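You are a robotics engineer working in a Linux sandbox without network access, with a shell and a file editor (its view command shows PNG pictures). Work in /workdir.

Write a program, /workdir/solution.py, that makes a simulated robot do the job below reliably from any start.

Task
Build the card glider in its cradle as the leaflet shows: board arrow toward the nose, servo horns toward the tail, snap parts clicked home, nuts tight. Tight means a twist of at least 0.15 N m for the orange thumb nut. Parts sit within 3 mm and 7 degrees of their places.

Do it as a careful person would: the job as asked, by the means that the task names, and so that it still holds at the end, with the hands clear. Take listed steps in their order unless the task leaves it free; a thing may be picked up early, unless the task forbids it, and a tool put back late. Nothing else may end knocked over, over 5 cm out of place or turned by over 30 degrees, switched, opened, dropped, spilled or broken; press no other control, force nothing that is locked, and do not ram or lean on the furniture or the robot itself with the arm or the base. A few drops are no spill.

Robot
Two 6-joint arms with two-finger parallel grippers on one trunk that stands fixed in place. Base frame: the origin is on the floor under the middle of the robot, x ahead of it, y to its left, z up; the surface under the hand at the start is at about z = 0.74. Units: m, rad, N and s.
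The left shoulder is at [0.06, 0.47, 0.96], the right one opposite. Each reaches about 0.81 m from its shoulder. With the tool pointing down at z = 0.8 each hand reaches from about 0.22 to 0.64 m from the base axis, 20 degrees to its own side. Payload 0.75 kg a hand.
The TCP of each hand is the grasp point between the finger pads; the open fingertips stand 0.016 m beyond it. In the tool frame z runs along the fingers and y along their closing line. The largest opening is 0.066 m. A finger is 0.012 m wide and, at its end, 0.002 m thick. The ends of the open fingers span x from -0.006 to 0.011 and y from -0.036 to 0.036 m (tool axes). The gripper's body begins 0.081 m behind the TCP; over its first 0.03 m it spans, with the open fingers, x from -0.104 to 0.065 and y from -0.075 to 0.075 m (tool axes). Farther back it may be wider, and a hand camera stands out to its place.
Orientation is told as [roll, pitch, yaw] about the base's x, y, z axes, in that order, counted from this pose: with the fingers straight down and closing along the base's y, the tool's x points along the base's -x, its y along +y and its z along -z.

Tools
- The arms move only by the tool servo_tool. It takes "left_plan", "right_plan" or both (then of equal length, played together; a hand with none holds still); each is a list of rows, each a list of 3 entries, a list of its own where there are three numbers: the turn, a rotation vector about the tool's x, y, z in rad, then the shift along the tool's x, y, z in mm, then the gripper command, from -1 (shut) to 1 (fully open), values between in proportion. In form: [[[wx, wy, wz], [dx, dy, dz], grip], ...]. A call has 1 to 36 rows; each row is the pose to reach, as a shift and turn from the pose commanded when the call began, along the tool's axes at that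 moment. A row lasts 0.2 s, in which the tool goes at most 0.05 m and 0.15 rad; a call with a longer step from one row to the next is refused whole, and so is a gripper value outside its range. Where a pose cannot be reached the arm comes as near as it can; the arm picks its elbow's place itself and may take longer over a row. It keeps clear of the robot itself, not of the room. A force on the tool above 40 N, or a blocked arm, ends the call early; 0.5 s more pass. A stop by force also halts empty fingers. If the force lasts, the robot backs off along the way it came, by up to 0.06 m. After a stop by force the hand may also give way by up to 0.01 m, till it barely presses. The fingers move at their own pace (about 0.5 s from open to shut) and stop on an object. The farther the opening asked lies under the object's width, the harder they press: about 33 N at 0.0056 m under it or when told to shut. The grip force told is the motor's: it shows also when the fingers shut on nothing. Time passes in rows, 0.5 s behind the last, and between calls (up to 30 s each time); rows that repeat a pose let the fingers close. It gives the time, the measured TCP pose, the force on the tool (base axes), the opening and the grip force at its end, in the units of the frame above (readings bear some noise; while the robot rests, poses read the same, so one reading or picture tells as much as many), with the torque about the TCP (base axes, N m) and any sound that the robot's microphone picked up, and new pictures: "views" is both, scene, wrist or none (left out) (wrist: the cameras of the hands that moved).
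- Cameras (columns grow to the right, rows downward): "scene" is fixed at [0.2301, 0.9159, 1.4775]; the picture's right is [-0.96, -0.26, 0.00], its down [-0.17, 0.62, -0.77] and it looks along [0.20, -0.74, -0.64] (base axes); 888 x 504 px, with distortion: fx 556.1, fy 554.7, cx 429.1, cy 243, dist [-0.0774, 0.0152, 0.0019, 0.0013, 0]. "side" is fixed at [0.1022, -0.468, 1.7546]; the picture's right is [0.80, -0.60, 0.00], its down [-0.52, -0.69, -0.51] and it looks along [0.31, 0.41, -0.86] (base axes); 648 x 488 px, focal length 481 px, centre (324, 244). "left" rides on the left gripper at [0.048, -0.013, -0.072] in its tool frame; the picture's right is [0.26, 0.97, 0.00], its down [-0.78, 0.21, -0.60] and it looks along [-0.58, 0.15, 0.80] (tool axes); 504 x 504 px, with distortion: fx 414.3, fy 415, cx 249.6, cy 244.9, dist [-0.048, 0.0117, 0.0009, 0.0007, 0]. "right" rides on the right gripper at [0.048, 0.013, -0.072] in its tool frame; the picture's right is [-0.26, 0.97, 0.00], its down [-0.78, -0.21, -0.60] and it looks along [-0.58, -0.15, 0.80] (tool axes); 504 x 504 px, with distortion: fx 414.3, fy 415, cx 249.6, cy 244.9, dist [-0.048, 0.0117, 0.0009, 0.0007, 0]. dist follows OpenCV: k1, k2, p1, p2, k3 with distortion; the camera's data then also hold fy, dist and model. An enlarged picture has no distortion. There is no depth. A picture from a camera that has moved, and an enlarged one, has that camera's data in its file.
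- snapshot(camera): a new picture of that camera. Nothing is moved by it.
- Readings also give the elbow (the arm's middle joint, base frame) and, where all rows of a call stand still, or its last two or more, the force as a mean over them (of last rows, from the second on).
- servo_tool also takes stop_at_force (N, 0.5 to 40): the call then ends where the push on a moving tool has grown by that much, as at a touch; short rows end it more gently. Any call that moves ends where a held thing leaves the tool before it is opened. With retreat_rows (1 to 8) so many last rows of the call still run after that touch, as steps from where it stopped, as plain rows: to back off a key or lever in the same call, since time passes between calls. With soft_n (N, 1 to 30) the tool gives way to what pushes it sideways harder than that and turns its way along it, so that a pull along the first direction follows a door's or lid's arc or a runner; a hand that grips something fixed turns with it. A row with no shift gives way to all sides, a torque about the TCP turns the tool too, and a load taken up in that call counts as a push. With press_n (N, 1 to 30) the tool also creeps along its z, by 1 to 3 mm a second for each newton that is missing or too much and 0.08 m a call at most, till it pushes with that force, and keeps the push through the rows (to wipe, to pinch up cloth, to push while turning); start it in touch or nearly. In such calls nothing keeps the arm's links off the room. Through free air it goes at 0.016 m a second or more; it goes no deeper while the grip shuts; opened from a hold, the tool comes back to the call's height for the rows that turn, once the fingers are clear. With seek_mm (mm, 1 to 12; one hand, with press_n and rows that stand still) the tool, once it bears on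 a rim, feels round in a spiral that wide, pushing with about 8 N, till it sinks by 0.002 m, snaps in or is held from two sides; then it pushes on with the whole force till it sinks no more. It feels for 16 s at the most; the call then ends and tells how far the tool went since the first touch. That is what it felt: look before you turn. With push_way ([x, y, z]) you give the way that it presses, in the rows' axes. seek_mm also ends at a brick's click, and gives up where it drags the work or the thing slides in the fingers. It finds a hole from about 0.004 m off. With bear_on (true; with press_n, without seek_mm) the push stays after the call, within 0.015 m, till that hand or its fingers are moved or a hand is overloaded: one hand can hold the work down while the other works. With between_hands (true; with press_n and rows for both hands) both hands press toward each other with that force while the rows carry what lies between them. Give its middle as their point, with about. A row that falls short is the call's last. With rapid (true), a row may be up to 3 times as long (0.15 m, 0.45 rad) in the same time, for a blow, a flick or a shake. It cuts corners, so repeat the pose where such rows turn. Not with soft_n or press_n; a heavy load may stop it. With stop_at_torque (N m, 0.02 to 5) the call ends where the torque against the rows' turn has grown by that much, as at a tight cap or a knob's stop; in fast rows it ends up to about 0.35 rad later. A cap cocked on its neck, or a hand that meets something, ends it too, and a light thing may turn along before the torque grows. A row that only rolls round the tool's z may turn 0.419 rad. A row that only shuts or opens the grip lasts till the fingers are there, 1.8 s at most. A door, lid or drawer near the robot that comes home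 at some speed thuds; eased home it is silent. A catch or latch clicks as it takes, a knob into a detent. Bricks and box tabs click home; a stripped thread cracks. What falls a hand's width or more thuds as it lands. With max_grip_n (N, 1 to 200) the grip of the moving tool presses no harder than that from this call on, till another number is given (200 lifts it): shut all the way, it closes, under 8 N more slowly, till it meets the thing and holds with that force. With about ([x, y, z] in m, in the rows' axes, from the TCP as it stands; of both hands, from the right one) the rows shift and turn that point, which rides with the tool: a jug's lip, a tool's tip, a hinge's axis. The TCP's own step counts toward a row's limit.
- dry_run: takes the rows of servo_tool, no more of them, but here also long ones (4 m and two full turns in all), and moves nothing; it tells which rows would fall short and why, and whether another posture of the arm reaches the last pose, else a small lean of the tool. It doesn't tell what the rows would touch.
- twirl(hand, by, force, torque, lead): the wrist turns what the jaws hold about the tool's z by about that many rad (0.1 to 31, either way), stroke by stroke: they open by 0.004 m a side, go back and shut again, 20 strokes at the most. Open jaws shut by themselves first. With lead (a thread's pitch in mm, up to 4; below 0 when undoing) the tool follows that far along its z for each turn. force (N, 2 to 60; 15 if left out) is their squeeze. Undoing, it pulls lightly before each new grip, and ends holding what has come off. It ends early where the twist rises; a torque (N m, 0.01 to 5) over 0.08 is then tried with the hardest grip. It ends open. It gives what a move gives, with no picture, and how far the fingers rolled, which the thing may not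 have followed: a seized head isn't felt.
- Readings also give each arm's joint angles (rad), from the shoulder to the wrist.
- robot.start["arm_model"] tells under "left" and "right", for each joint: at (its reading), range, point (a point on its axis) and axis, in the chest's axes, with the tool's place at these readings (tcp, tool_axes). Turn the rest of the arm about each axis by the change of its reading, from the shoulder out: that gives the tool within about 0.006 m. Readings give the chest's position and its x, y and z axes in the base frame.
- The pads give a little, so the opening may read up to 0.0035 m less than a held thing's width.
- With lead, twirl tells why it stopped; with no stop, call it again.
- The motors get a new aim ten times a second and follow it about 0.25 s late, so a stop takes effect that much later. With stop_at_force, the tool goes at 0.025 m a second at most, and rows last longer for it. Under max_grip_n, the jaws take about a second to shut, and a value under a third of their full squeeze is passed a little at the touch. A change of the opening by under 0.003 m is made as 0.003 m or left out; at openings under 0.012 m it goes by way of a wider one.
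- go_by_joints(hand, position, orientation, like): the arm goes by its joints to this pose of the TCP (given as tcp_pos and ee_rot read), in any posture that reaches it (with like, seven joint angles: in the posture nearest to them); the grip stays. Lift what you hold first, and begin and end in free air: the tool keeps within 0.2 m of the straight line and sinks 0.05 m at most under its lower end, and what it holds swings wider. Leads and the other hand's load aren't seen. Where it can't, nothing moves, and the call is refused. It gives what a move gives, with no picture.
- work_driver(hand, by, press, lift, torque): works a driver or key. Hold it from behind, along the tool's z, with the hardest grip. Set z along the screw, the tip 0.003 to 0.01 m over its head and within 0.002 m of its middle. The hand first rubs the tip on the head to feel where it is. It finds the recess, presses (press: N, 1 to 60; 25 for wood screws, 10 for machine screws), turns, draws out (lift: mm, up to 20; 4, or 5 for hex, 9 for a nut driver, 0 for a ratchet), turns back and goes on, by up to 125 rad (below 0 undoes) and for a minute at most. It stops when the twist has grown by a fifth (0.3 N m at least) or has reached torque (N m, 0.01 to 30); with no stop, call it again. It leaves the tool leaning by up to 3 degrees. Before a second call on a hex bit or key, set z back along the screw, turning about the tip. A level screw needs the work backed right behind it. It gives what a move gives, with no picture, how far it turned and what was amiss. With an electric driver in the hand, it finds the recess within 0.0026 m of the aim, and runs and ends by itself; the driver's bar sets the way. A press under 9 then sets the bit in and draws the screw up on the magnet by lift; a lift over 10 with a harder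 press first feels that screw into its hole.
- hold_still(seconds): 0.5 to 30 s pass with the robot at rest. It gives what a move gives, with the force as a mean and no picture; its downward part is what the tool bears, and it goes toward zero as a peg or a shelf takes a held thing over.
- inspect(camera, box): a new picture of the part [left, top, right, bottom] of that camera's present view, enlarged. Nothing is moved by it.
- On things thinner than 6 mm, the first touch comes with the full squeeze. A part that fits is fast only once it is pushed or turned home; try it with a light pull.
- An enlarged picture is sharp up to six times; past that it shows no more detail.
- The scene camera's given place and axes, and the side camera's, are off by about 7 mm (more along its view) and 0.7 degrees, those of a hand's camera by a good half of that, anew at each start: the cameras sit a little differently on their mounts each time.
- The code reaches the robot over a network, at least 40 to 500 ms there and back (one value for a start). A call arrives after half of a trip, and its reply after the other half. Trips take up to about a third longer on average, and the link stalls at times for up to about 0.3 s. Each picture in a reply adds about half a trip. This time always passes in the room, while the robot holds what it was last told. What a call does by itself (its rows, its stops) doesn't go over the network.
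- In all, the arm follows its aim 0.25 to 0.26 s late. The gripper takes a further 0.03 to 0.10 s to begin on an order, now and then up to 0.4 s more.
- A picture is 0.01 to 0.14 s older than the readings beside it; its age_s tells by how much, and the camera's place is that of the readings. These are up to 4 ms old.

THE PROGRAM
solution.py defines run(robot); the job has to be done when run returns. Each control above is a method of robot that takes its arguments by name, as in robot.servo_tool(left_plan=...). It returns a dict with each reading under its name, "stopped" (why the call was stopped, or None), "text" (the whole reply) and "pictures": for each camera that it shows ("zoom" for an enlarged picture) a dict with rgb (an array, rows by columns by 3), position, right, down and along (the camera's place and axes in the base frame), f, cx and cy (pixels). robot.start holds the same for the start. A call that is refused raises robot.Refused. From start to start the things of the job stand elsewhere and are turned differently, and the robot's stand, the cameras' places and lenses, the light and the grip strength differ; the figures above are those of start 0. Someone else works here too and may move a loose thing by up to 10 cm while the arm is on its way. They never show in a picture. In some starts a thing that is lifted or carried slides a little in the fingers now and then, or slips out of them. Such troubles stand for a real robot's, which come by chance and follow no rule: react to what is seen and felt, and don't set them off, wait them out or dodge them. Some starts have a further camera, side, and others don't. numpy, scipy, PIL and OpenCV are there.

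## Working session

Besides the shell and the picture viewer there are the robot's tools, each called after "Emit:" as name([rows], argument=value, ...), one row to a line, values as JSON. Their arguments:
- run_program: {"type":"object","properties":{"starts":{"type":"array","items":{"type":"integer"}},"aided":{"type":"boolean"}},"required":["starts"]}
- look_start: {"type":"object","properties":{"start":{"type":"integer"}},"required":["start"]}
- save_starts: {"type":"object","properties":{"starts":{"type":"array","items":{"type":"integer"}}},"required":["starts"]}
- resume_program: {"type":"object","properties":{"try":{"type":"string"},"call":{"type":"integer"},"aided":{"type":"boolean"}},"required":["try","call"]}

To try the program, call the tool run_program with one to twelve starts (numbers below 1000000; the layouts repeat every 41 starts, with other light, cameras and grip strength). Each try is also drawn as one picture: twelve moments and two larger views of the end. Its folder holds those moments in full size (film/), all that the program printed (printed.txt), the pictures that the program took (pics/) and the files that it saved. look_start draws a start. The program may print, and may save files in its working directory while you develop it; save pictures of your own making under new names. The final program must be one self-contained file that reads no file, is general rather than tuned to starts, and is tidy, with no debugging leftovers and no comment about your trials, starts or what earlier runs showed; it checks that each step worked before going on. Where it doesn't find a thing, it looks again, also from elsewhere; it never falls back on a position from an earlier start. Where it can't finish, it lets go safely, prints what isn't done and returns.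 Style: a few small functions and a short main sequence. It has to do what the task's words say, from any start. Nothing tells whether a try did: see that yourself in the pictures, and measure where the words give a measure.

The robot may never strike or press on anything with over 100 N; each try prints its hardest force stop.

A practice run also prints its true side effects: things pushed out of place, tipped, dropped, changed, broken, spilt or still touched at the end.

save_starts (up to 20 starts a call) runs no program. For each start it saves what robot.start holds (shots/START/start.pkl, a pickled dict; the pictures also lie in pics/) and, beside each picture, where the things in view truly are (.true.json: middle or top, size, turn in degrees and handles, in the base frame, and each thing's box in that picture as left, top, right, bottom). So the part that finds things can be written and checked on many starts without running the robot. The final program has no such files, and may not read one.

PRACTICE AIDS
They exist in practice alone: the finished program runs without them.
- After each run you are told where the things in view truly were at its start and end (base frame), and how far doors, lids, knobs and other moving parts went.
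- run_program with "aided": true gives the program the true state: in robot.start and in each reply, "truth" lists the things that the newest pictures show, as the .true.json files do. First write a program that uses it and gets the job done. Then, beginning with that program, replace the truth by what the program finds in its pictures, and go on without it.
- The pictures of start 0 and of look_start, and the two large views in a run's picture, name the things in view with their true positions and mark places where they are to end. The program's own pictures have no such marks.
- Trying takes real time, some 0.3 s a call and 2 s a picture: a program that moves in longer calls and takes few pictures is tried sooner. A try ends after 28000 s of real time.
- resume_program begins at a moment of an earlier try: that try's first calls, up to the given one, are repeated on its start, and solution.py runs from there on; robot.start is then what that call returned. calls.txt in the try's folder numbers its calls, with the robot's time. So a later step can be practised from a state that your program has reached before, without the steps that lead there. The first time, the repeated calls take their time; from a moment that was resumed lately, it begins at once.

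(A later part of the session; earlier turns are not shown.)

```bash
cd /workdir && sed -n 1,190p runs/028_start67/log.txt | cut -c1-170 | grep -v swing; ls runs/028_start67/ov | head -60
```

```text
   5 p000     9s fingers left 0.72 359 [-4.81 -1.92 3.62 | -0.30 0.05 0.18]
   5 p000     9s cradle left 0.58 1458 [-73.71 25.79 0.81 | 2.54 2.45 1.13] prior 120.63
   7 p001    19s leaflet 0.66 329 [685.09 65.62 735.90 | -0.08 0.70 -0.32]
   9 p002    24s cradle left 0.62 1628 [0.81 1.27 0.39 | 0.59 -0.36 -0.07] prior 5.33
  11 p003    29s cradle left 0.68 1724 [-0.22 0.47 0.96 | 0.06 0.20 -0.03] prior 2.47
  14 p004    39s cradle left 0.65 1286 [-0.89 0.06 -0.08 | -0.06 0.19 0.24] prior 3.21
  18 p005    52s fingers right 0.65 366 [0.16 3.15 4.02 | 0.03 0.12 0.04]
  18 p005    52s cradle right 0.58 1454 [-12.24 8.72 2.94 | 1.06 -0.19 2.12] prior 42.73
  20 p006    61s cradle right 0.63 1699 [1.00 0.03 -0.52 | -0.24 -0.24 -0.05] prior 3.55
  22 p007    67s cradle right 0.66 1510 [-0.33 -0.60 -0.30 | 0.06 -0.09 -0.07] prior 2.87
  25 p008    76s cradle right 0.65 1529 [0.89 0.04 -0.23 | -0.29 -0.23 -0.12] prior 2.77
  28 p009    84s   blob orange [258.47 264.7 ] 553.31 [('fin', 0.32), ('nut', 0.45)]
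  28 p009    84s   blob white [261.69  36.06] 4633.55 [('boom', 0.22)]
  28 p009    84s   blob white [297.5   46.91] 25.18 [('servo', 0.0)]
  28 p009    84s   blob white [183.64 122.34] 2057.81 [('boom', 0.24), ('left wing', 0.38), ('right wing', 0.81)]
  28 p009    84s   blob white [333.17 342.13] 169.60 [('board', 0.0), ('servo', 0.66)]
  28 p009    84s   blob white [319.52 479.85] 169.25 [('board', 0.0), ('servo', 0.65)]
  28 p009    84s   blob white [372.63 477.74] 239.55 [('tailplane', 0.0), ('board', 0.0)]
  28 p009    84s   blob white [441.87 498.2 ] 397.95 [('left wing', 0.0), ('right wing', 0.0), ('tailplane', 0.0)]
  28 p009    84s   blob white [368.23 497.99] 226.27 [('tailplane', 0.0), ('board', 0.0)]
  30 p010    96s   blob red [325.95 382.41] 1159.01 [('receiver', 0.56)]
  30 p010    96s   blob blue [ 42.81 121.44] 3001.42 [('battery', 0.67)]
  30 p010    96s   blob orange [489.9   63.58] 703.97 [('nose', 0.2), ('fin', 0.0), ('nut', 0.47)]
  30 p010    96s   blob white [103.77 185.81] 235.43 [('tailplane', 0.23), ('board', 0.0)]
  30 p010    96s   blob white [145.15 230.85] 99.77 [('board', 0.0), ('servo', 0.0)]
  30 p010    96s   blob white [457.21 395.73] 164.24 [('board', 0.64), ('servo', 0.0)]
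  30 p010    96s   blob white [497.58 458.1 ] 642.57 [('left wing', 0.0), ('tailplane', 0.0)]
  30 p010    96s   blob black [199.96 195.56] 702.97 [('hatch', 0.0)]
  32 p011   105s   blob orange [242.87  20.7 ] 1861.49 [('nose', 0.51), ('fin', 0.33)]
  32 p011   105s   blob orange [249.15 319.07] 586.97 [('nose', 0.19), ('fin', 0.22), ('nut', 0.45)]
  32 p011   105s   blob white [323.31 250.84] 1729.75 [('boom', 0.29), ('left wing', 0.78), ('tailplane', 0.23)]
  34 p012   113s   blob orange [415.53  35.38] 4026.33 [('nose', 0.46)]
  34 p012   113s   blob orange [456.65 322.05] 754.52 [('nose', 0.27), ('fin', 0.28), ('nut', 0.5)]
  34 p012   113s   blob white [170.73  54.8 ] 688.63 [('tailplane', 0.0)]
  34 p012   113s   blob white [175.69 169.14] 387.67 [('tailplane', 0.0)]
  34 p012   113s   blob black [387.79  60.97] 189.71 [('hatch', 0.0)]
  36 p013   120s   blob orange [348.48 335.3 ] 3396.52 [('nose', 0.71)]
  36 p013   120s   blob white [487.27 111.19] 851.72 [('tailplane', 0.0)]
  36 p013   120s   blob white [173.82 289.81] 67.81 [('board', 0.0), ('servo', 0.28)]
  36 p013   120s   blob white [171.55 310.1 ] 42.67 [('board', 0.0), ('servo', 0.0)]
  36 p013   120s   blob white [171.  428.9] 1590.21 [('boom', 0.42), ('tailplane', 0.0)]
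  38 p014   127s   blob orange [433.73 358.16] 750.75 [('fin', 0.36), ('nut', 0.5)]
  38 p014   127s   blob white [ 7.04 12.27] 356.75 [('tailplane', 0.0)]
  38 p014   127s   blob white [251.7   58.22] 10513.04 [('boom', 0.23)]
  38 p014   127s   blob white [405.49 222.37] 1519.20 [('boom', 0.43), ('tailplane', 0.0)]
  38 p014   127s   blob black [18.78 31.89] 1711.93 [('hatch', 0.0)]
  41 p015   138s   blob orange [201.18 326.97] 593.39 [('fin', 0.26), ('nut', 0.49)]
  41 p015   138s   blob white [232.32  54.79] 7394.25 [('boom', 0.29)]
  41 p015   138s   blob white [414.09  48.66] 112.91 [('board', 0.0), ('servo', 0.33)]
  41 p015   138s   blob white [488.84  48.47] 137.19 [('board', 0.0), ('servo', 0.48)]
  41 p015   138s   blob white [437.41  56.32] 242.95 [('tailplane', 0.0), ('board', 0.0)]
  41 p015   138s   blob white [428.22 142.66] 209.20 [('tailplane', 0.19), ('board', 0.0)]
  41 p015   138s   blob white [403.23 143.38] 120.70 [('board', 0.0), ('servo', 0.31)]
  43 p016   148s   blob red [304.9  300.43] 862.72 [('receiver', 0.53)]
  43 p016   148s   blob orange [304.48 297.06] 135.58 [('nut', 0.0)]
  43 p016   148s   blob orange [112.24 448.93] 785.31 [('fin', 0.26), ('nut', 0.55)]
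  43 p016   148s   blob white [411.46 149.42] 199.08 [('board', 0.71), ('servo', 0.33)]
  43 p016   148s   blob white [489.8  260.12] 203.42 [('board', 0.0), ('servo', 0.29)]
  45 p017   155s   blob red [ 73.34 313.57] 1236.06 [('receiver', 0.53)]
  45 p017   155s   blob orange [334.23  48.01] 1083.92 [('fin', 0.64), ('nut', 0.32)]
  45 p017   155s   blob orange [ 68.93 308.99] 126.69 [('nut', 0.0)]
  45 p017   155s   blob white [434.4  137.61] 886.26 [('tailplane', 0.0)]
  45 p017   155s   blob white [338.07 173.69] 221.01 [('tailplane', 0.0)]
  45 p017   155s   blob white [446.1  215.64] 618.94 [('tailplane', 0.0)]
  45 p017   155s   blob white [351.64 213.59] 66.78 [('servo', 0.27)]
  45 p017   155s   blob white [246.64 322.41] 63.49 [('servo', 0.28)]
  45 p017   155s   blob white [256.47 349.07] 95.13 [('servo', 0.36)]
  45 p017   155s   blob white [264.75 371.85] 28.19 [('servo', 0.37)]
  45 p017   155s   blob white [268.87 383.7 ] 34.37 [('servo', 0.29)]
  45 p017   155s   blob black [433.23 182.88] 969.20 [('hatch', 0.55)]
  47 p018   165s   blob orange [120.6   67.41] 1069.54 [('fin', 0.79), ('nut', 0.28)]
  47 p018   165s   blob white [209.44 183.63] 616.54 [('tailplane', 0.0)]
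  47 p018   165s   blob white [120.11 167.4 ] 52.04 [('servo', 0.25)]
  47 p018   165s   blob white [112.88 191.97] 163.49 [('servo', 0.27)]
  47 p018   165s   blob white [182.1  247.74] 723.77 [('tailplane', 0.0)]
  47 p018   165s   blob white [275.22 247.04] 163.65 [('servo', 0.27)]
  47 p018   165s   blob black [195.97 223.7 ] 830.05 [('hatch', 0.59)]
  49 p019   173s   blob white [ 85.77 132.08] 110.28 [('servo', 0.33)]
  49 p019   173s   blob white [307.6  292.03] 1100.96 [('tailplane', 0.8)]
  49 p019   173s   blob white [168.96 415.73] 456.13 [('tailplane', 0.0)]
  49 p019   173s   blob white [103.76 401.2 ] 37.54 [('servo', 0.27)]
  49 p019   173s   blob white [ 95.95 417.39] 91.89 [('servo', 0.28)]
  49 p019   173s   blob white [150.74 459.18] 1125.06 [('tailplane', 0.0)]
  49 p019   173s   blob white [226.06 440.12] 25.15 [('servo', 0.24)]
  49 p019   173s   blob white [222.73 464.08] 231.63 [('tailplane', 0.0)]
  49 p019   173s   blob black [130.68 108.22] 1721.70 [('hatch', 0.0)]
  49 p019   173s   blob black [362.05 159.97] 971.34 [('hatch', 0.0)]
  49 p019   173s   blob black [159.46 447.71] 1188.35 [('hatch', 0.56)]
  51 p020   180s   blob white [137.   186.12] 27.97 [('servo', 0.34)]
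  51 p020   180s   blob white [106.09 203.15] 157.65 [('servo', 0.31)]
  51 p020   180s   blob white [238.21 273.86] 159.02 [('servo', 0.64)]
  51 p020   180s   blob white [290.84 279.45] 135.68 [('servo', 0.38)]
  51 p020   180s   blob white [312.77 292.29] 72.19 [('servo', 0.62)]
  51 p020   180s   blob white [198.11 316.88] 138.96 [('servo', 0.62)]
  51 p020   180s   blob white [208.59 330.62] 150.79 [('servo', 0.63)]
  51 p020   180s   blob black [243.49 124.67] 1815.10 [('hatch', 0.0)]
  53 p021   189s   blob red [350.54 485.9 ] 999.16 [('receiver', 0.54)]
  53 p021   189s   blob orange [156.67 271.09] 595.91 [('nut', 0.49)]
  53 p021   189s   blob orange [349.24 484.54] 222.45 [('nut', 0.0)]
  53 p021   189s   blob white [194.66 125.19] 25.49 [('servo', 0.0)]
  53 p021   189s   blob white [484.98 218.82] 175.13 [('servo', 0.3)]
  53 p021   189s   blob white [496.83 239.98] 203.99 [('servo', 0.6)]
  53 p021   189s   blob black [212.39 125.19] 431.26 [('hatch', 0.32)]
  55 p022   195s   blob red [252.76 307.54] 720.92 [('receiver', 0.53)]
  55 p022   195s   blob white [464.84  67.89] 37.83 [('servo', 0.41)]
  57 p023   200s   blob white [342.91 258.09] 64.93 [('servo', 0.2)]
  57 p023   200s   blob white [349.68 290.63] 146.59 [('servo', 0.29)]
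  59 p024   206s   blob white [172.84 122.18] 44.15 [('servo', 0.26)]
  59 p024   206s   blob white [270.35 265.4 ] 194.84 [('servo', 0.26)]
  59 p024   206s   blob white [226.22 266.91] 21.34 [('servo', 0.25)]
  59 p024   206s   blob black [234.29 201.48] 699.29 [('hatch', 0.61)]
  61 p025   212s   blob white [105.22  26.9 ] 62.69 [('servo', 0.35)]
  61 p025   212s   blob white [78.9  77.53] 137.72 [('servo', 0.63)]
  61 p025   212s   blob white [67.06 86.33] 99.69 [('servo', 0.63)]
  61 p025   212s   blob white [  3.29 401.93] 113.55 [('servo', 0.19)]
  61 p025   212s   blob white [ 19.45 414.64] 65.11 [('servo', 0.18)]
  61 p025   212s   blob black [259.75  46.58] 1579.03 [('hatch', 0.0)]
  63 p026   220s   blob red [ 11.87 482.13] 1383.79 [('receiver', 0.53)]
  63 p026   220s   blob orange [ 16.68 479.79] 203.47 [('nut', 0.0)]
  63 p026   220s   blob orange [  5.47 490.01] 128.52 [('nut', 0.0)]
  63 p026   220s   blob white [48.23 48.2 ] 8552.42 [('boom', 0.23)]
  63 p026   220s   blob white [209.48  95.56] 22.33 [('servo', 0.25)]
  63 p026   220s   blob white [228.71 257.41] 167.95 [('servo', 0.6)]
  63 p026   220s   blob white [157.86 264.03] 98.68 [('servo', 0.64)]
  63 p026   220s   blob white [161.09 281.14] 186.25 [('servo', 0.64)]
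  63 p026   220s   blob white [255.01 299.65] 85.40 [('servo', 0.41)]
  63 p026   220s   blob white [262.93 319.34] 158.89 [('servo', 0.62)]
  66 p027   234s   blob orange [242.52 265.52] 543.57 [('nut', 0.48)]
  66 p027   234s   blob white [433.76  61.36] 10688.86 [('boom', 0.17)]
  66 p027   234s   blob white [384.19 162.43] 187.05 [('servo', 0.28)]
  66 p027   234s   blob white [124.92 464.9 ] 180.06 [('servo', 0.62)]
  66 p027   234s   blob white [144.62 500.88] 55.96 [('servo', 0.61)]
  68 p028   240s   blob red [201.02 368.05] 1035.71 [('receiver', 0.58)]
  68 p028   240s   blob orange [ 41.18 111.56] 835.55 [('nut', 0.53)]
  68 p028   240s   blob orange [201.27 373.3 ] 295.86 [('nut', 0.0)]
  68 p028   240s   blob white [409.   418.73] 172.04 [('servo', 0.6)]
  68 p028   240s   blob white [431.83 420.69] 158.10 [('servo', 0.37)]
  68 p028   240s   blob white [390.97 450.54] 138.02 [('servo', 0.63)]
  68 p028   240s   blob white [263.5  480.91] 3184.72 [('boom', 0.28)]
  68 p028   240s   blob black [387.23 430.26] 194.86 [('hatch', 0.27)]
  68 p028   240s   blob black [266.12 482.97] 516.10 [('hatch', 0.52)]
  70 p029   249s   blob red [337.01 426.38] 1079.05 [('receiver', 0.59)]
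  70 p029   249s   blob orange [193.35 297.53] 574.12 [('nut', 0.52)]
  70 p029   249s   blob orange [336.86 431.87] 282.60 [('nut', 0.0)]
  70 p029   249s   blob white [413.52 491.21] 3739.79 [('boom', 0.3)]
  70 p029   249s   blob black [412.68 498.69] 354.22 [('hatch', 0.53)]
  72 p030   255s   blob red [490.7  493.12] 1425.63 [('receiver', 0.5)]
  72 p030   255s   blob orange [327.35 404.52] 659.80 [('nut', 0.56)]
  72 p030   255s   blob orange [495.34 499.77] 243.62 [('nut', 0.0)]
  74 p031   259s   blob black [215.57 136.93] 1267.49 [('hatch', 0.0)]
  76 p032   264s   blob orange [297.48 454.98] 759.44 [('nut', 0.47)]
  76 p032   264s   stray boom [47.79 47.35] 8826.24 0 0.44
  76 p032   264s   stray boom [449.71 429.56] 14994.92 331.45 0.00
p000_cradle.jpg
p001_leaflet.jpg
p002_cradle.jpg
p003_cradle.jpg
p004_cradle.jpg
p005_cradle.jpg
p006_cradle.jpg
p007_cradle.jpg
p008_cradle.jpg
p009_parts.jpg
p010_parts.jpg
p011_parts.jpg
p012_parts.jpg
p013_parts.jpg
p014_parts.jpg
p015_parts.jpg
p016_parts.jpg
p017_parts.jpg
p018_parts.jpg
p019_parts.jpg
p020_parts.jpg
p021_parts.jpg
p021_strays.jpg
p022_parts.jpg
p022_strays.jpg
p023_parts.jpg
p023_strays.jpg
p024_parts.jpg
p024_strays.jpg
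p025_parts.jpg
p025_strays.jpg
p026_parts.jpg
p026_strays.jpg
p027_parts.jpg
p027_strays.jpg
p028_parts.jpg
p028_strays.jpg
p029_parts.jpg
p029_strays.jpg
p030_parts.jpg
p030_strays.jpg
p031_parts.jpg
p031_strays.jpg
p032_parts.jpg
p033_board.jpg
p033_cradle.jpg
p034_board.jpg
p035_board.jpg
p036_held.jpg
p037_base.jpg
p037_cradle.jpg
p037_held.jpg
p038_base.jpg
p038_cradle.jpg
p038_held.jpg
p039_base.jpg
p039_cradle.jpg
p039_final.jpg
p040_cradle.jpg
p040_receiver.jpg
```

```bash
cd /workdir && o=runs/028_start67/ov; dev/m 3 500 $o/p013_parts.jpg $o/p014_parts.jpg $o/p018_parts.jpg $o/p019_parts.jpg $o/p020_parts.jpg $o/p025_parts.jpg $o/p024_parts.jpg $o/p031_parts.jpg $o/p031_strays.jpg; ls runs/028_start67; ls shots | head -50; grep -n "boom" runs/028_start67/log.txt | sed -n 20,50p | cut -c1-220
```

```text
calls.txt
ck
film
film.png
log.txt
ov
pics
printed.txt
rec
solution.py
trace.pkl
0
1
10
11
12
13
14
15
16
17
18
19
2
20
21
22
23
24
25
26
27
28
29
3
30
31
32
33
34
35
36
37
38
39
4
5
6
7
8
9
197:  76 p032   264s LOOSE missing [] [('boom', array([ -33.07, -702.67,    1.94,  179.18,   78.23]))]
336: 191 p053   521s CHECKPOINT boom real 1223 cpu 190
338: 193 p054   530s closely boom 0.44 level [0.36 0.33 0.4  0.43] lean [0.36 0.33 0.42 0.44] [7.78 -14.33 -0.89 | 26.88 27.95 174.54] up [-0.16 -0.17 -0.97] truth [ -40.55 -688.08    3.88    0.61   76.72]
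340: 193 p054   530s PLAN boom | right w22 o43 c8.3 lean 59 at [ 218. -237.] | right w22 o36 c2.0 lean 38 at [281. 201.] | left w22 o36 c0.3 lean 0 at [281. 201.] | left w22 o36 c7.3 lean 49 at [376. 444.] | left w28 o42
342: 195 p055   549s again boom 0.41 [-2.82 -17.17 4.48 | 1.65 1.56 7.94] 1.55
343: 195 p055   549s turned boom 0.43 [1.69 15.05 -2.41 | -0.51 -0.53 -3.27] 1.61
344: 198 p056   554s again boom 0.37 [0.27 -3.04 2.23 | 0.01 0.50 2.09] 1.37
353: 208 p056   571s TROUBLE the fingers missed the boom
356: 211 p057   579s closely boom 0.54 level [0.45 0.44 0.46 0.46] lean [0.54 0.48 0.47 0.47] [16.82 10.75 -3.20 | -5.61 -3.56 -8.68] up [-0.19 -0.1  -0.98] truth [ -34.42 -699.08   -2.48   -0.53   77.53]
358: 211 p057   579s PLAN boom | right w22 o50 c9.8 lean 58 at [ 225. -248.] | right w22 o36 c7.9 lean 55 at [ 297. -439.] | right w28 o42 c0.4 lean 23 at [ 290. -439.] | right w28 o42 c0.6 lean 23 at [270. 199.] | left 
360: 213 p058   596s again boom 0.42 [-5.09 -15.02 2.99 | 1.66 1.32 9.42] 1.65
361: 213 p058   596s turned boom 0.45 [2.81 13.95 -2.52 | 0.23 -0.29 -7.12] 1.73
362: 216 p059   601s again boom 0.41 [-2.94 -0.12 0.93 | -0.16 0.64 1.31] 1.62
368: 223 p059   614s TROUBLE the fingers missed the boom
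371: 226 p060   622s closely boom 0.50 level [0.45 0.46 0.48 0.49] lean [0.44 0.48 0.49 0.5 ] [27.91 21.39 18.55 | 81.26 -1.27 -14.53] up [-0.02 -1.   -0.04] truth [ -22.12 -714.75   -1.57   -1.56    2.05]
373: 226 p060   622s PLAN boom | right w22 o36 c0.3 lean 7 at [ 218. -260.] | right w22 o36 c7.4 lean 49 at [ 371. -447.] | right w28 o42 c0.4 lean 23 at [ 371. -440.] | right w28 o42 c0.6 lean 23 at [270. 199.] | left w
375: 229 p061   637s again boom 0.48 [11.44 0.24 2.58 | 0.03 0.34 0.07] 1.73
376: 229 p061   637s turned boom 0.12 [-5.75 0.59 11.53 | -0.19 -1.87 -0.36] 0.29
377: 232 p062   642s again boom 0.48 [0.51 -0.18 0.27 | 0.03 -0.10 -0.31] 1.82
382: 238 p062   652s TROUBLE the fingers missed the boom
385: 242 p063   661s closely boom 0.48 level [0.45 0.45 0.47 0.48] lean [0.44 0.36 0.44 0.42] [24.73 0.30 -3.36 | 2.04 0.05 -1.44] up [ 0.01 -1.    0.  ] truth [ -22.44 -751.52    1.58   -1.82   -0.03]
386: 242 p063   661s PLAN boom | right w22 o36 c0.4 lean 8 at [ 218. -297.] | right w22 o36 c7.4 lean 49 at [ 371. -447.] | right w28 o42 c0.4 lean 23 at [ 371. -440.] | right w28 o42 c0.6 lean 23 at [270. 199.] | left w
388: 244 p064   674s again boom 0.47 [-9.35 1.17 -0.42 | -0.05 -0.02 -0.23] 1.67
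389: 244 p064   674s turned boom 0.00 [291.28 757.15 260.19 | 68.84 69.60 -69.10] 0.00
390: 247 p065   678s again boom 0.41 [-0.92 -0.44 -1.13 | 0.14 0.05 -0.02] 1.51
398: 256 p065   693s TROUBLE the fingers missed the boom
401: 259 p066   699s closely boom 0.48 level [0.45 0.45 0.48 0.48] lean [0.48 0.4  0.48 0.47] [22.77 1.16 0.80 | 0.05 -0.00 -0.09] up [ 0.01 -1.    0.  ] truth [ -23.16 -764.05   -0.97   -1.85   -0.17]
402: 259 p066   699s PLAN boom | right w22 o36 c0.4 lean 8 at [ 217. -309.] | right w22 o36 c7.4 lean 49 at [ 371. -447.] | right w28 o42 c0.4 lean 23 at [ 371. -440.] | right w28 o42 c0.6 lean 23 at [270. 199.] | left w
404: 261 p067   711s again boom 0.47 [-7.92 2.62 0.52 | -0.10 0.07 -0.67] 1.64
405: 261 p067   711s turned boom 0.00 [299.26 760.13 257.74 | 68.50 69.64 -68.89] 0.00
406: 264 p068   716s again boom 0.42 [-0.13 -0.56 -0.97 | 0.01 0.03 0.08] 1.52
```

View /workdir/tmp/a.png

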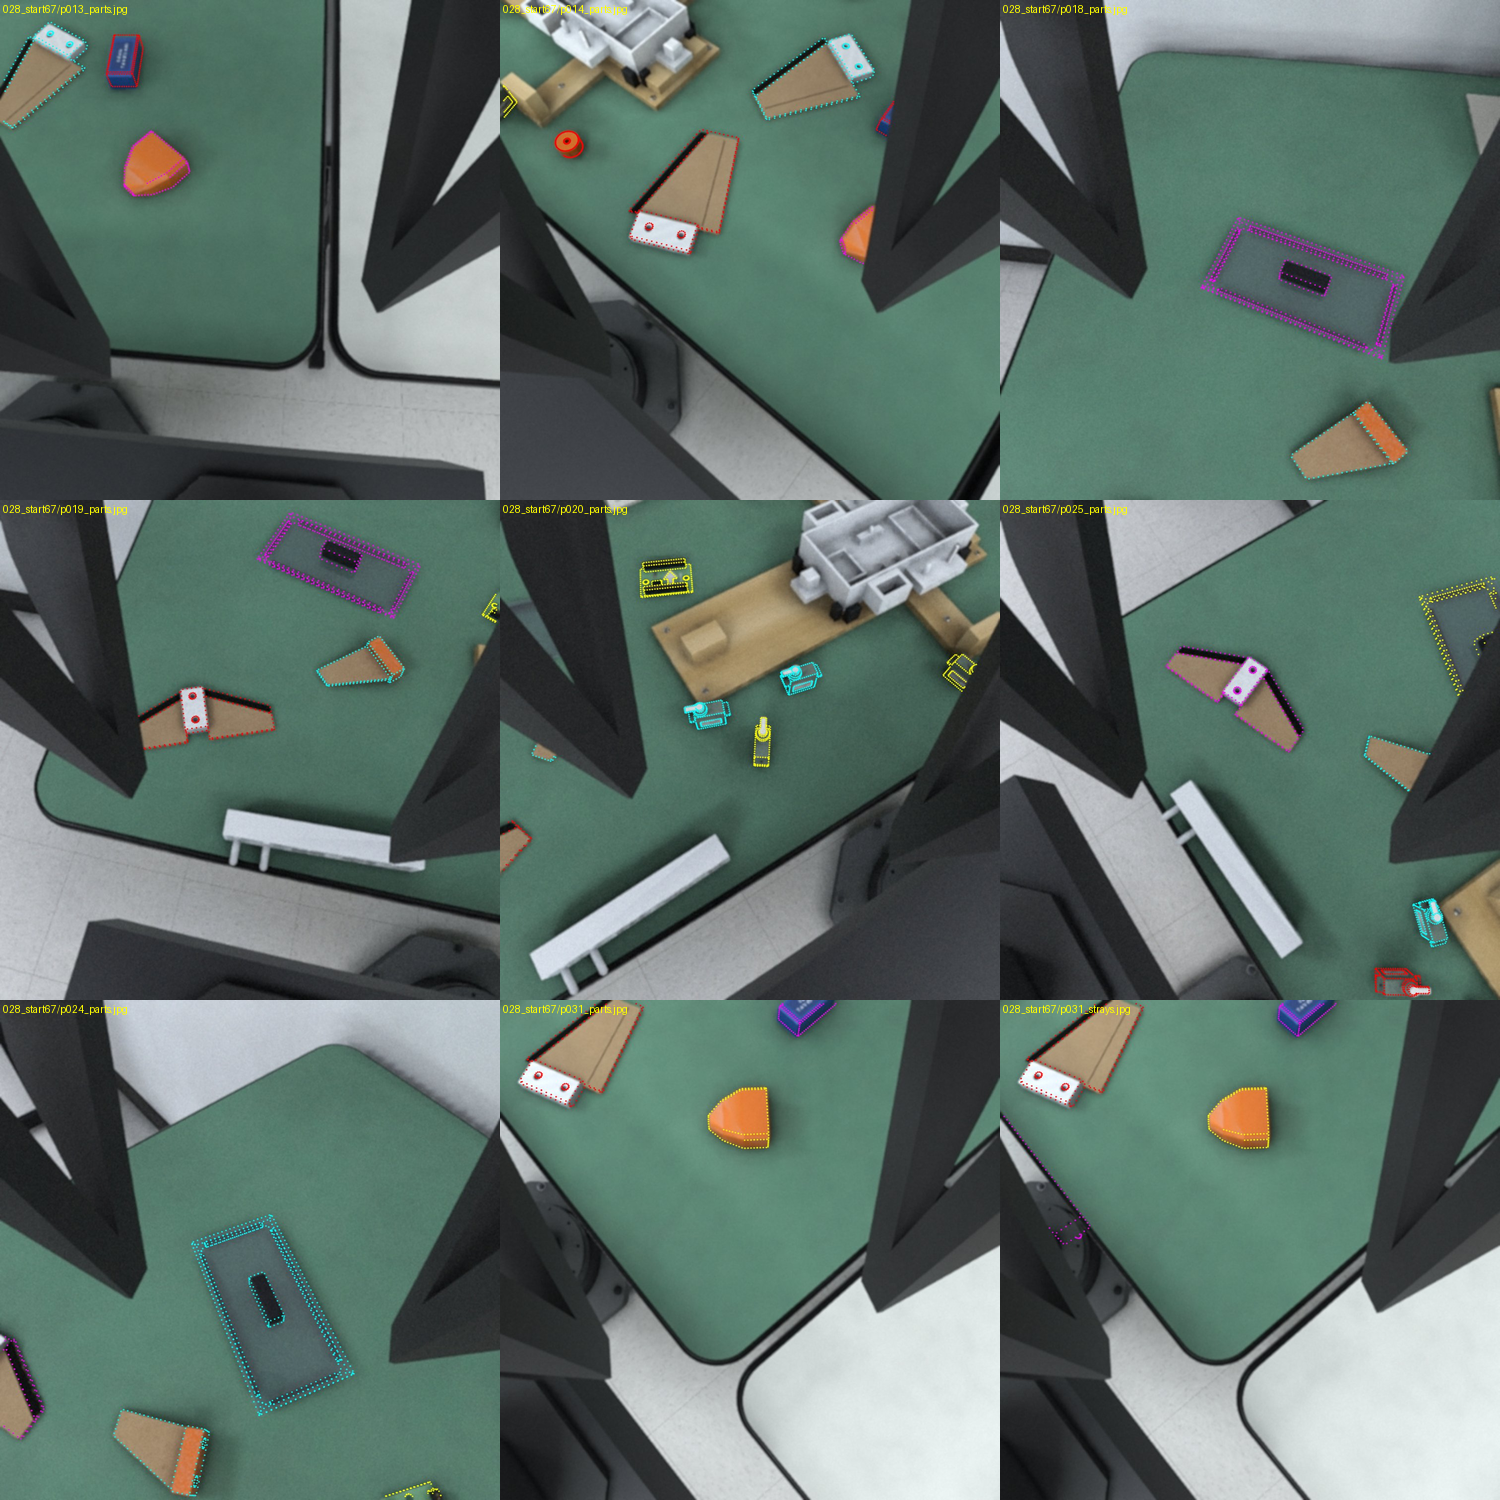

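```bash
cd /workdir && cp -r src tmp/src_run028 && cat dev/m_7.py && cat dev/env.py 2>/dev/null | head -70; cat dev/py; cat src/03_kit.py | head -40
```

```text
_cp = checkpoint
def checkpoint(bench, name):
    _cp(bench, name); DEV['n'] = DEV.get('n', 0) + (name == 'trouble')
    if name == 'battery' or DEV['n'] > 2: raise KeyboardInterrupt
def slide(bench, part):
    log('NO PLAN'); raise KeyboardInterrupt
_run2 = run
def run(robot):
    try: _run2(robot)
    except KeyboardInterrupt: pass
import sys,glob,os,json
for _k in ('OMP_NUM_THREADS','OPENBLAS_NUM_THREADS'): os.environ[_k]='1'
sys.path.insert(0,'/workdir/dev')
from build import source
from mont import mont
open('/workdir/tmp/_dev.py','w').write(source(True)+open('/workdir/dev/hooks.py').read())
exec(compile(open('/workdir/tmp/_dev.py').read(),'/workdir/tmp/_dev.py','exec'))
def truth_of(start): 
    out=[]
    for f in sorted(glob.glob(f'/workdir/shots/{start%41}/pics/*.true.json')):
        for t in json.load(open(f))['things']:
            if not any(t['name']==o['name'] and t['centre']==o['centre'] for o in out): out.append(t)
    return out
class Refused(Exception): pass
class Fake:
    """kinematic stand-in"""
    Refused=Refused
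    def __init__(s,start=0):
        s.start=pickle.load(open(f'/workdir/shots/{start}/start.pkl','rb')); s.r=dict(s.start); s.r['text']=''; s.t=0
    def go_by_joints(s,**kw): return s.r
    def servo_tool(s,views='none',**kw):
        for h in ('left','right'):
            if h+'_plan' in kw:
                rows=kw[h+'_plan']; w,d,g=rows[-1]; s.t+=0.5+0.2*len(rows)
                prev=np.eye(4)
                for w_,d_,_ in rows:
                    P=nudge(np.r_[d_,w_]); e=gap(prev,P); assert norm(e[:3])<=50 and norm(e[3:])<=0.15,e; prev=P
                P=pose(1000*np.array(s.r[h+'_tcp_pos']),Rotation.from_euler('xyz',s.r[h+'_ee_rot']).as_matrix())@DOWN@nudge(np.r_[d,w])@inv(DOWN)
                s.r=dict(s.r); s.r[h+'_tcp_pos']=P[:3,3]/1000; s.r[h+'_ee_rot']=Rotation.from_matrix(P[:3,:3]).as_euler('xyz'); s.r[h+'_gripper_width']=(g+1)*0.033; s.r['clock']=s.t
        return s.r
def truth_bench(st,sign=1):
    b=Bench(Fake(st)); c=pickle.load(open('/workdir/tmp/cradles.pkl','rb'))[st]; l=pickle.load(open('/workdir/tmp/leaflets.pkl','rb'))[st]
    if st==23: l=(c[0]+230,c[1]+20,0)
    b.calibration.state[:3]=c; b.cradle_found=True; b.leaflet=shift(l[0],l[1],740)@spin(z=l[2])
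    for t in truth_of(st):
        k=NAMES.get(t['name'])
        if k and not any(p.kind==k and norm(p.middle[:2]-1000*np.array(t['centre'][:2]))<5 for p in b.loose):
            roll=t['tilt']*sign if t['tilt']>45 else 0
            w=lying(SHAPES[k],(0,0),t['yaw']*DEG,spin(x=roll*DEG)); b.loose.append(Part(k,shift(*(1000*np.array(t['centre'])-carry(w,SHAPES[k].middle))[:2])@w))
    return b
#!/bin/bash
ulimit -v 2500000
PYTHONPATH=$PYTHONPATH:/workdir/dev exec python "$@"
# ---------------------------------------------------------------- the kit (x to the nose, z up, origin underneath)


def card_panel(root, tip):
    """A swept card and its black leading edge, from (trailing x, leading x, y) at root and tip."""
    (back_a, front_a, a), (back_b, front_b, b) = root, tip
    border = [(front_a - 9, a), (front_b - 9, b)]
    return slab([(back_a, a), (back_b, b), *border], (0, 3)), slab([(front_a, a), (front_b, b), *border], (0, 3))


def wing(side):
    card, edge = (solid * (1, side, 1) for solid in card_panel((-51, 43, 14), (-41, 1, 124)))
    return Shape(white=[box(both(30), both(14), (0, 10))], hole=[spot(x, 0, 3.7, 10) for x in (15, -18)],
                 card=[card], black=[edge])


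def nose_section(x, half, foot, top, cut):
    return np.vstack([box((x,), both(half), (foot + 2, top - cut)), box((x,), both(half - cut), (top,)),
                      box((x,), both(half - 2), (foot,))])


def hatch_rim(ends):
    """One side of the clear lid, cut back so that the lip shows through it."""
    return np.vstack([slab(ends, (5, 7)), slab(ends - 3.4 * np.sign(ends), (5,))])


TAIL_CARD, TAIL_EDGE = card_panel((-32, 24, 11), (-32, -6, 75))
SHAPES = {
    'board': Shape(
        pcb=[box(both(20), both(29), (0, 1.6))], hole=[spot(0, y, 3.2, 1.6) for y in (23, -23)],
        black=[box(x, both(24), (1.6, 10.5)) for x in ((15, 20), (-20, -15))] + [box((-12, -1), (5, 16), (1.6, 3))],
        white=[box((-11, 1), (-8, -2), (1.6, 1.62)), slab([(1, -13), (1, 3), (13, -5)], (1.6, 1.62))]),
    'receiver': Shape(red=[bevelled(both(10), both(17), (0, 20), 1.5, 0.8)]),
    'battery': Shape(blue=[bevelled(both(15), both(30), (0, 22), 1.5, 1.5)]),
    'boom': Shape(
        white=[box(both(84.5), both(14), (0, 22)), *[peg(x, 0, 3, 22, 44) for x in (-72.5, -46.5)]],
        hole=[*[box(both(14.4, x), both(6.9), both(0.01, 22)) for x in (-10.5, 33.5)],
              *[box(both(7.3, 69.5), both(7.3), both(0.01, z)) for z in (0, 22)]]),
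    'servo': Shape(
        grey=[bevelled(both(14), both(6.5), (0, 27), 1, 0), box(both(19), both(6.5), (19, 21)),
```

```bash
cd /workdir && cat src/08_plan.py
```

```text
# ---------------------------------------------------------------- choosing how to take a part

# The middle between the pads, the axis along which they close, the width there, how far the fingertips reach
# beyond the middle, and whether the hold suits fitting.
WING_HOLDS = [((0, 0, 6), 'x', 60, 3.5, True), ((0, 0, 7.5), 'y', 28, 3, False)]
HOLDS = {
    'board': [((0, 0, 6.5), 'x', 40, 3.5, True), *[((0, y, 6.5), 'x', 40, 3.5, False) for y in (17, -17)],
              *[((x, 0, 7), 'y', 48, 3.5, False) for x in (17.5, -17.5)]],
    'receiver': [((0, 0, 13.5), 'x', 20, 5, True), ((0, 0, 13.5), 'y', 34, 5, True),
                 *[((0, y, 15), 'x', 20, 3.5, False) for y in (12, -12)]],
    'battery': [((0, 0, 14), 'x', 30, 5, True), ((0, 0, 14), 'y', 60, 5, True),
                *[((0, y, 14), 'x', 30, 5, False) for y in (18, -18)]],
    'boom': [((66, 0, 13), 'y', 28, 5, True), *[((x, 0, 13), 'y', 28, 5, False) for x in (20, -35)],
             *[((x, y, 11), 'z', 22, 4.5, False) for x in (5, -25, 45) for y in (9, -9)]],
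    'servo': [((2, 0, 25), 'y', 13, 3.5, True), ((2, 0, 15), 'y', 13, 4, False), ((0, 0, 20), 'x', 38, 4, False)],
    'tailplane': [((0, 0, 7.5), 'y', 22, 3, True), ((0, 0, 6), 'x', 44, 3.5, True)],
    'fin': [((0, 0, 8), 'y', 18, 4, True), ((0, 0, 7.5), 'x', 44, 4, True), *[((0, y, 7), 'z', 14, 2.5, False) for y in (6, -6)]],
    'left wing': WING_HOLDS, 'right wing': WING_HOLDS,
    'nut': [((0, 0, 12), 'y', 24, 4, True)],
    'hatch': [((0, 0, 15), 'y', 14, 5, True), ((0, 0, 15), 'x', 44, 5, True)],
    'nose': [((-16, 0, 12), 'y', 56, 5, True), ((0, 0, 8), 'x', 59, 4.5, False)]}
CLOSING = {'x': spin(z=np.pi / 2), 'y': np.eye(4), 'z': spin(x=np.pi / 2)}
STAND_OFF, COST_OF_A_CARRY = 70, 7
# A hand may also come at a part turned or tilted by these angles; the fingers square the part up as they shut.
SKEWS = np.array(list(itertools.product((0, 12, -12, 24, -24), (0, 13, -13)))) * DEG
SKEW_COSTS = SKEWS.any(1) + ((SKEWS / (0.25, 0.2)) ** 2).sum(1)


class Grasp:
    """A way to hold a part: `tool` is the tool's pose in the part's frame, `skewed` are its poses for the SKEWS."""

    def __init__(self, hold, flip, lean):
        middle, axis, self.width, depth, self.fits = hold
        face = np.pi / 2 * np.round(lean / (91 * DEG))
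        hand = spin(y=lean - face) @ spin(z=flip) @ DOWN @ shift(z=depth - 3 * abs(np.sin(2 * lean))) @ inv(TIP)
        self.skewed = shift(*middle) @ CLOSING[axis] @ spin(y=face) @ [spin(z=yaw) @ spin(x=tilt) for yaw, tilt in SKEWS] @ hand
        self.tool, self.spans = self.skewed[0], self.width / np.cos(SKEWS[:, 0]) + abs(np.tan(SKEWS)) @ (22, 10)


@lru_cache(None)
def grasps(kind):
    return list(itertools.starmap(Grasp, itertools.product(HOLDS[kind], (0, np.pi), np.arange(-180, 180, 7.5) * DEG)))


def efforts(arm, tools):
    """The price of each tool pose, from the arm's strain, the lean, and whether it has been tried in vain."""
    prices, lean = np.full(len(tools), np.inf, np.float32), np.arccos(np.clip(-tools[:, 2, 2], -1, 1)) / DEG
    fair = lean < 62
    prices[fair] = arm.strain(tools[fair]) + (lean[fair] / 35) ** 2 + (tools[fair, 2, 1] / 0.6) ** 2
    for tried in arm.tried:
        prices += 4 * ((norm(tools[:, :3, 3] - tried[:3, 3], axis=1) < 12) & ((tools * tried)[:, :3, :3].sum((1, 2)) > 2.9))
    return prices


def squint(arm, tools, target):
    """The price of having a target off the middle of the hand camera's view."""
    cameras = tools @ arm.mount()
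    return 3 * (1 - (unit(target - cameras[:, :3, 3]) * cameras[:, :3, 2]).sum(1))


def crowding(room):
    return np.where(room < -1.5, np.inf, 1.5 * (1 - np.minimum(room, 1)) ** 2)


class Relief:
    """A coarse map of how high things stand on the table, for a first guess at the hand's room."""

    def __init__(self, things):
        heights = np.full((128, 160), TABLE_Z, np.float32)
        for shape, where in things:
            points = carry(where, shape.points)
            np.maximum.at(heights, self.cells(points), points[:, 2])
        self.heights = cv2.dilate(heights, np.ones((3, 3)))

    @staticmethod
    def cells(points):
        return np.clip(points[..., 0] // 10, 0, 127).astype(int), np.clip(points[..., 1] // 10 + 80, 0, 159).astype(int)

    def room(self, tools):
        points = tools[:, :3, :3] @ HAND_BODY.outline[::3].T + tools[:, :3, 3:]
        margins = 0.8 + 0.07 * (TIP[2, 3] - HAND_BODY.corners[:, 2])
        over_table = (tools[:, 2, :3] @ HAND_BODY.corners.T + tools[:, 2, 3:] - TABLE_Z - margins).min(1)
        return np.minimum(over_table, (points[:, 2] - self.heights[self.cells(points.swapaxes(1, 2))]).min(1) - 8)


class Station:
    """A hand on a part where it takes the part up (with a `skew` number), stands it on the table or seats it."""

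    def __init__(self, things, arm, grasp, where, price=0.0, skew=None, seating=False):
        self.arm, self.grasp, self.where, self.tool = arm, grasp, where, where @ grasp.skewed[skew or 0]
        body_as_read = (PLATFORM, self.tool @ inv(forward(arm.shoulder, arm.joints_for(self.tool))))
        self.things = [*things, body_as_read]
        self.above = shift(z=45) @ self.tool if seating else self.tool @ shift(z=-STAND_OFF)
        room, self.opening, needed = -np.inf, WIDEST, 1.0 if skew is None else 2.5
        for side in (needed + 0.6, 4.5, 7) if arm.strain(self.above) < np.inf else ():
            opening = min(grasp.spans[skew or 0] + 2 * side, WIDEST)
            wider = min(self.room(opening), (opening - grasp.spans[skew or 0]) / 2 - needed, 1)
            if wider < max(room, -1.5):
                break
            room, self.opening = wider, opening
        self.cost = price + crowding(room)

    def room(self, opening):
        room = np.inf
        for share in (0, 0.2, 0.5):
            if room > -1.5:
                room = min(room, hand_room(self.things, pose(share * (self.above - self.tool)[:3, 3]) @ self.tool, opening))
        return room


def best_taking(things, arm, grasp, where, prices):
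    """The cheapest station for taking a part up with a grasp, given the prices of its skews."""
    best = None
    for skew in np.argsort(prices):
        if best is None or prices[skew] < best.cost:
            station = Station(things, arm, grasp, where, prices[skew], skew)
            best = station if best is None or station.cost < best.cost else best
    return best


def ways_to_release(kind, rests):
    """The turns at which a part may be let go: upright, at these rests, or tilted toward them so far that it
    just falls upright."""
    turns = [np.eye(4)]
    for rest in rests:
        if rest[2, 2] < 0.7 and SHAPES[kind].poise(rest) < 25:
            axis = unit(np.cross(rest[2, :3], (0, 0, 1))) * DEG
            tipping = np.argmax(np.diff([SHAPES[kind].poise(spin(*angle * axis)) for angle in range(90)]) < 0)
            turns += [rest, spin(*7.5 * axis), spin(*min(tipping - 10, 43) * axis)]
    return turns


def fallen(shape, where):
    """The pose in which a part comes to lie when it is let go on the table in one of these ways."""
    righting = unit(np.cross(where[:3, 2], (0, 0, 1))) * np.arccos(np.clip(where[2, 2], -1, 1)) * (where[2, 2] > 0.7)
    return lying(shape, carry(where, shape.balance), 0, pose(axes=turn(righting) @ where[:3, :3]))


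def free_spots(bench, part, rests, spacing=70, ahead=1):
    """Poses at which a part may be let go on table that is free and stays so for `ahead` steps."""
    things = bench.things(part) + [(shadow(STEPS[:len(bench.fitted) + ahead]), bench.cradle)]
    places = np.array(list(itertools.product(range(250, 620, 20), range(-440, 560, 20), [TABLE_Z + 5])))
    room, chosen, spots = clearance(things, places), [], []
    for place in places[np.argsort(-room, kind='stable')[:(room > 28).sum()]]:
        if all(norm(place - other) > spacing for other in chosen):
            chosen.append(place)
    for rest, yaw in itertools.product(ways_to_release(part.kind, rests), range(0, 180 if part.kind in SYMMETRY else 360, 30)):
        where = lying(part.shape, (0, 0), yaw * DEG, rest)
        points = carry(where, part.shape.outline)[None] + np.array(chosen)[:, None] * (1, 1, 0)
        room = clearance(things, points.reshape(-1, 3)).reshape(len(chosen), -1)
        room = np.min([room, points[..., 0] - 215, 640 - points[..., 1]], axis=(0, 2))
        spots += [shift(*place[:2]) @ where for place in np.array(chosen)[room > 18]]
    return spots


def present_rest(part):
    rests = [twin for rest in all_rests(part.kind) for twin in twins(part.kind, rest)]
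    return max(rests, key=lambda rest: rest[2, :3] @ part.where[2, :3])


def best_route(costs, starts, ends):
    """The cheapest series of (taking, pose, hand) from a start to an end, given costs[taking, pose, hand]."""
    to_go, layers = np.where(ends, 0, np.inf).astype(np.float32), []
    while len(layers) < 4 and COST_OF_A_CARRY * (len(layers) + 1) < min([np.inf] + [total.min() for total, _, _ in layers]):
        leaving = costs[0] + to_go[:, None]
        taking = costs[1] + (leaving.min(0) + COST_OF_A_CARRY)
        to_go = taking.min(1)
        layers.append((to_go[:starts], leaving, taking))
    carries = np.argmin([total.min() for total, _, _ in layers]) + 1
    at, route = layers[carries - 1][0].argmin(), []
    for _, leaving, taking in layers[:carries][::-1] if layers[carries - 1][0][at] < np.inf else ():
        hand = taking[at].argmin()
        route.append((1, at, hand))
        at = leaving[:, hand].argmin()
        route.append((0, at, hand))
    return route


def plan(bench, part, spots=(), seat=None, in_view=None):
    """The stations at which a part is in turn taken and let go on its way to a seat, if need be by way of spots
    on the table; without a seat, to a spot where it stands upright. Empty if there is no way."""
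    things, every = bench.things(part), grasps(part.kind)
    starts, seats = twins(part.kind, part.where), [] if seat is None else twins(part.kind, seat)
    poses = np.array([[*starts, *seats, *spots], [*starts, *seats, *(fallen(part.shape, spot) for spot in spots)]])
    roles = np.repeat(['start', 'seat', 'spot'], [len(starts), len(seats), len(spots)])
    hands, skewed = list(itertools.product(bench.arms, every)), np.array([grasp.skewed for grasp in every])
    distinct, index = np.unique(poses.reshape(-1, 4, 4).round(4), axis=0, return_inverse=True)
    index, relief, known = index.reshape(2, -1), Relief(things), {}
    unfit = np.array([not grasp.fits for _, grasp in hands])
    prices = np.array([np.hstack([efforts(arm, where @ skewed[:, 0]) for arm in bench.arms]) + 0.3 * unfit for where in distinct])
    by_skew = [np.hstack([efforts(arm, where @ skewed.reshape(-1, 4, 4)) for arm in bench.arms]).reshape(len(hands), -1)
               + SKEW_COSTS + 0.3 * unfit[:, None] for where in starts]
    prices[index[1, roles == 'start']] = np.min(by_skew, 2)
    for i in index[0, roles == 'seat']:
        prices[i] = 2 * prices[i] + np.hstack([squint(arm, distinct[i] @ skewed[:, 0], in_view) for arm in bench.arms])
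        prices[i, unfit] = np.inf
    useful = np.flatnonzero((prices < np.inf).sum(0) > 1)
    costs, falls = prices[:, useful], np.float32(5 * norm(poses[0, :, 2, :3] - poses[1, :, 2, :3], axis=1))
    for i in np.unique(index[:, roles == 'spot']):
        possible = costs[i] < np.inf
        costs[i, possible] += crowding(relief.room(distinct[i] @ skewed[useful[possible] % len(every), 0]))
    costs = np.array([costs[index[0]] + falls[:, None], costs[index[1]]])
    costs[0, roles == 'start'], costs[1, roles == 'seat'] = np.inf, np.inf
    while len(useful):
        route = best_route(costs, len(starts), roles == 'seat' if seats else (roles == 'spot') & (poses[1, :, 2, 2] > 0.9))
        if all(key in known for key in route):
            return [known[key] for key in route]
        for key in set(route) - set(known):
            taking, i, hand = *key[:2], useful[key[2]]
            price = prices[index[taking, i], hand] + (0 if taking else falls[i])
            known[key] = (best_taking(things, *hands[hand], starts[i], by_skew[i][hand]) if roles[i] == 'start' else
                          Station(things, *hands[hand], poses[taking, i], price, 0 if taking else None, roles[i] == 'seat'))
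            costs[key] = known[key].cost
    return []


def total_cost(stations):
    return sum(station.cost + COST_OF_A_CARRY / 2 for station in stations) or np.inf


def plan_to_seat(bench, part, seat, in_view):
    """Goes straight to the seat where that is easy, else by way of the table."""
    direct = plan(bench, part, (), seat, in_view)
    if total_cost(direct) < 2 * COST_OF_A_CARRY + 2:
        return direct
    stations = plan(bench, part, free_spots(bench, part, [present_rest(part)]), seat, in_view)
    if stations:
        return stations
    spots = free_spots(bench, part, all_rests(part.kind)) if part.where[2, 2] < 0.8 else free_spots(bench, part, [], 38)
    return plan(bench, part, spots, seat, in_view)


def flats(part):
    """Points on level faces of a part, near its centre of mass and well inside their edges."""
    eye = carry(part.where, part.shape.balance) + (0, 0, 2000)
    rays = unit(np.insert(pixel_grid((-20, -20), (20, 20), 4), 2, -2000, axis=2))
    distances = trace([(part.shape, part.where)], eye, rays.reshape(-1, 3))[0].reshape(rays.shape[:2])
    uneven = cv2.morphologyEx(distances, cv2.MORPH_GRADIENT, np.ones((3, 3)))
    return (eye + rays * distances[..., None])[(uneven < 2) & (distances < FAR)]


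def touches(bench, part):
    """For points on top of a part, the easiest (price, point, arm, tool) that sets shut fingertips there."""
    things, tips = bench.things(), finger(0)[0][:4] * (1, 0, 1)
    for arm, point in itertools.product(bench.arms, flats(part)):
        heading = np.arctan2(*(point - arm.shoulder)[1::-1])
        tools = np.array([spin(z=heading + aside * DEG) @ spin(y=-lean * DEG) @ DOWN @ spin(z=roll) for aside, lean, roll in
                          itertools.product((0, 10, -10, 25, -25), range(10, 56, 2), (0, np.pi))])
        tools[:, :3, 3] = [point - min(carry(tool, tips), key=lambda tip: tip[2]) for tool in tools]
        prices = efforts(arm, tools)
        prices, tool = min(((prices[i] + crowding(hand_room(things, shift(z=2.5) @ tools[i], 0)), tools[i])
                            for i in np.argsort(prices)[:6]), key=lambda entry: entry[0])
        yield prices + norm(point[:2] - part.middle[:2]) / 10, point, arm, tool


def slides(bench, part):
    """The (price, shift, arm, first and last tool pose) with which fingertips on a part may draw it along the table."""
    things, points = bench.things(part), carry(part.where, part.shape.points)
    usable = sorted((touch for touch in touches(bench, part) if touch[0] < np.inf), key=lambda touch: touch[0])
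    for heading, length in itertools.product(range(0, 360, 20), (22, 50)):
        way = turn((0, 0, heading * DEG))[:, 0]
        rooms = [clearance(things, points + share * length * way).min() for share in (0, 0.1, 0.3, 0.6, 1)]
        for price, point, arm, tool in usable if min(rooms) > min(rooms[0], 4) - 1 else ():
            bearing = point + (0.6 * way - (0, 0, 0.5)) * (point[2] - TABLE_Z)
            tipping = max(clearance([(part.shape, part.where)], bearing[None])[0] + 1, 0)
            end = min((pose(point + length * way) @ spin(*share * np.cross(tool[:3, 2], (0, 0, -1))) @ pose(-point) @ tool
                       for share in (0, 0.05, 0.1, 0.2)), key=arm.strain)
            if tipping < 4 and arm.strain(end) < np.inf and hand_room(things, end, 0) > -1:
                yield price + tipping, length * way, arm, tool, end
                break


def plan_to_slide(bench, part):
    """The slide after which a part is easiest to take, or at least nearest to a shoulder."""
    here, spots = part.where, free_spots(bench, part, [], 200)

    def outlook(slide):
        part.where = pose(slide[1]) @ here
        cost = min(total_cost(plan(bench, part, spots)), 40) + min(norm(part.middle - arm.shoulder) for arm in bench.arms) / 20
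        part.where = here
        return slide[0] + cost

    best = min(slides(bench, part), key=outlook, default=None)
    if best is None:
        raise Trouble(f'the {part.kind} is out of reach')
    return best[1:]
```

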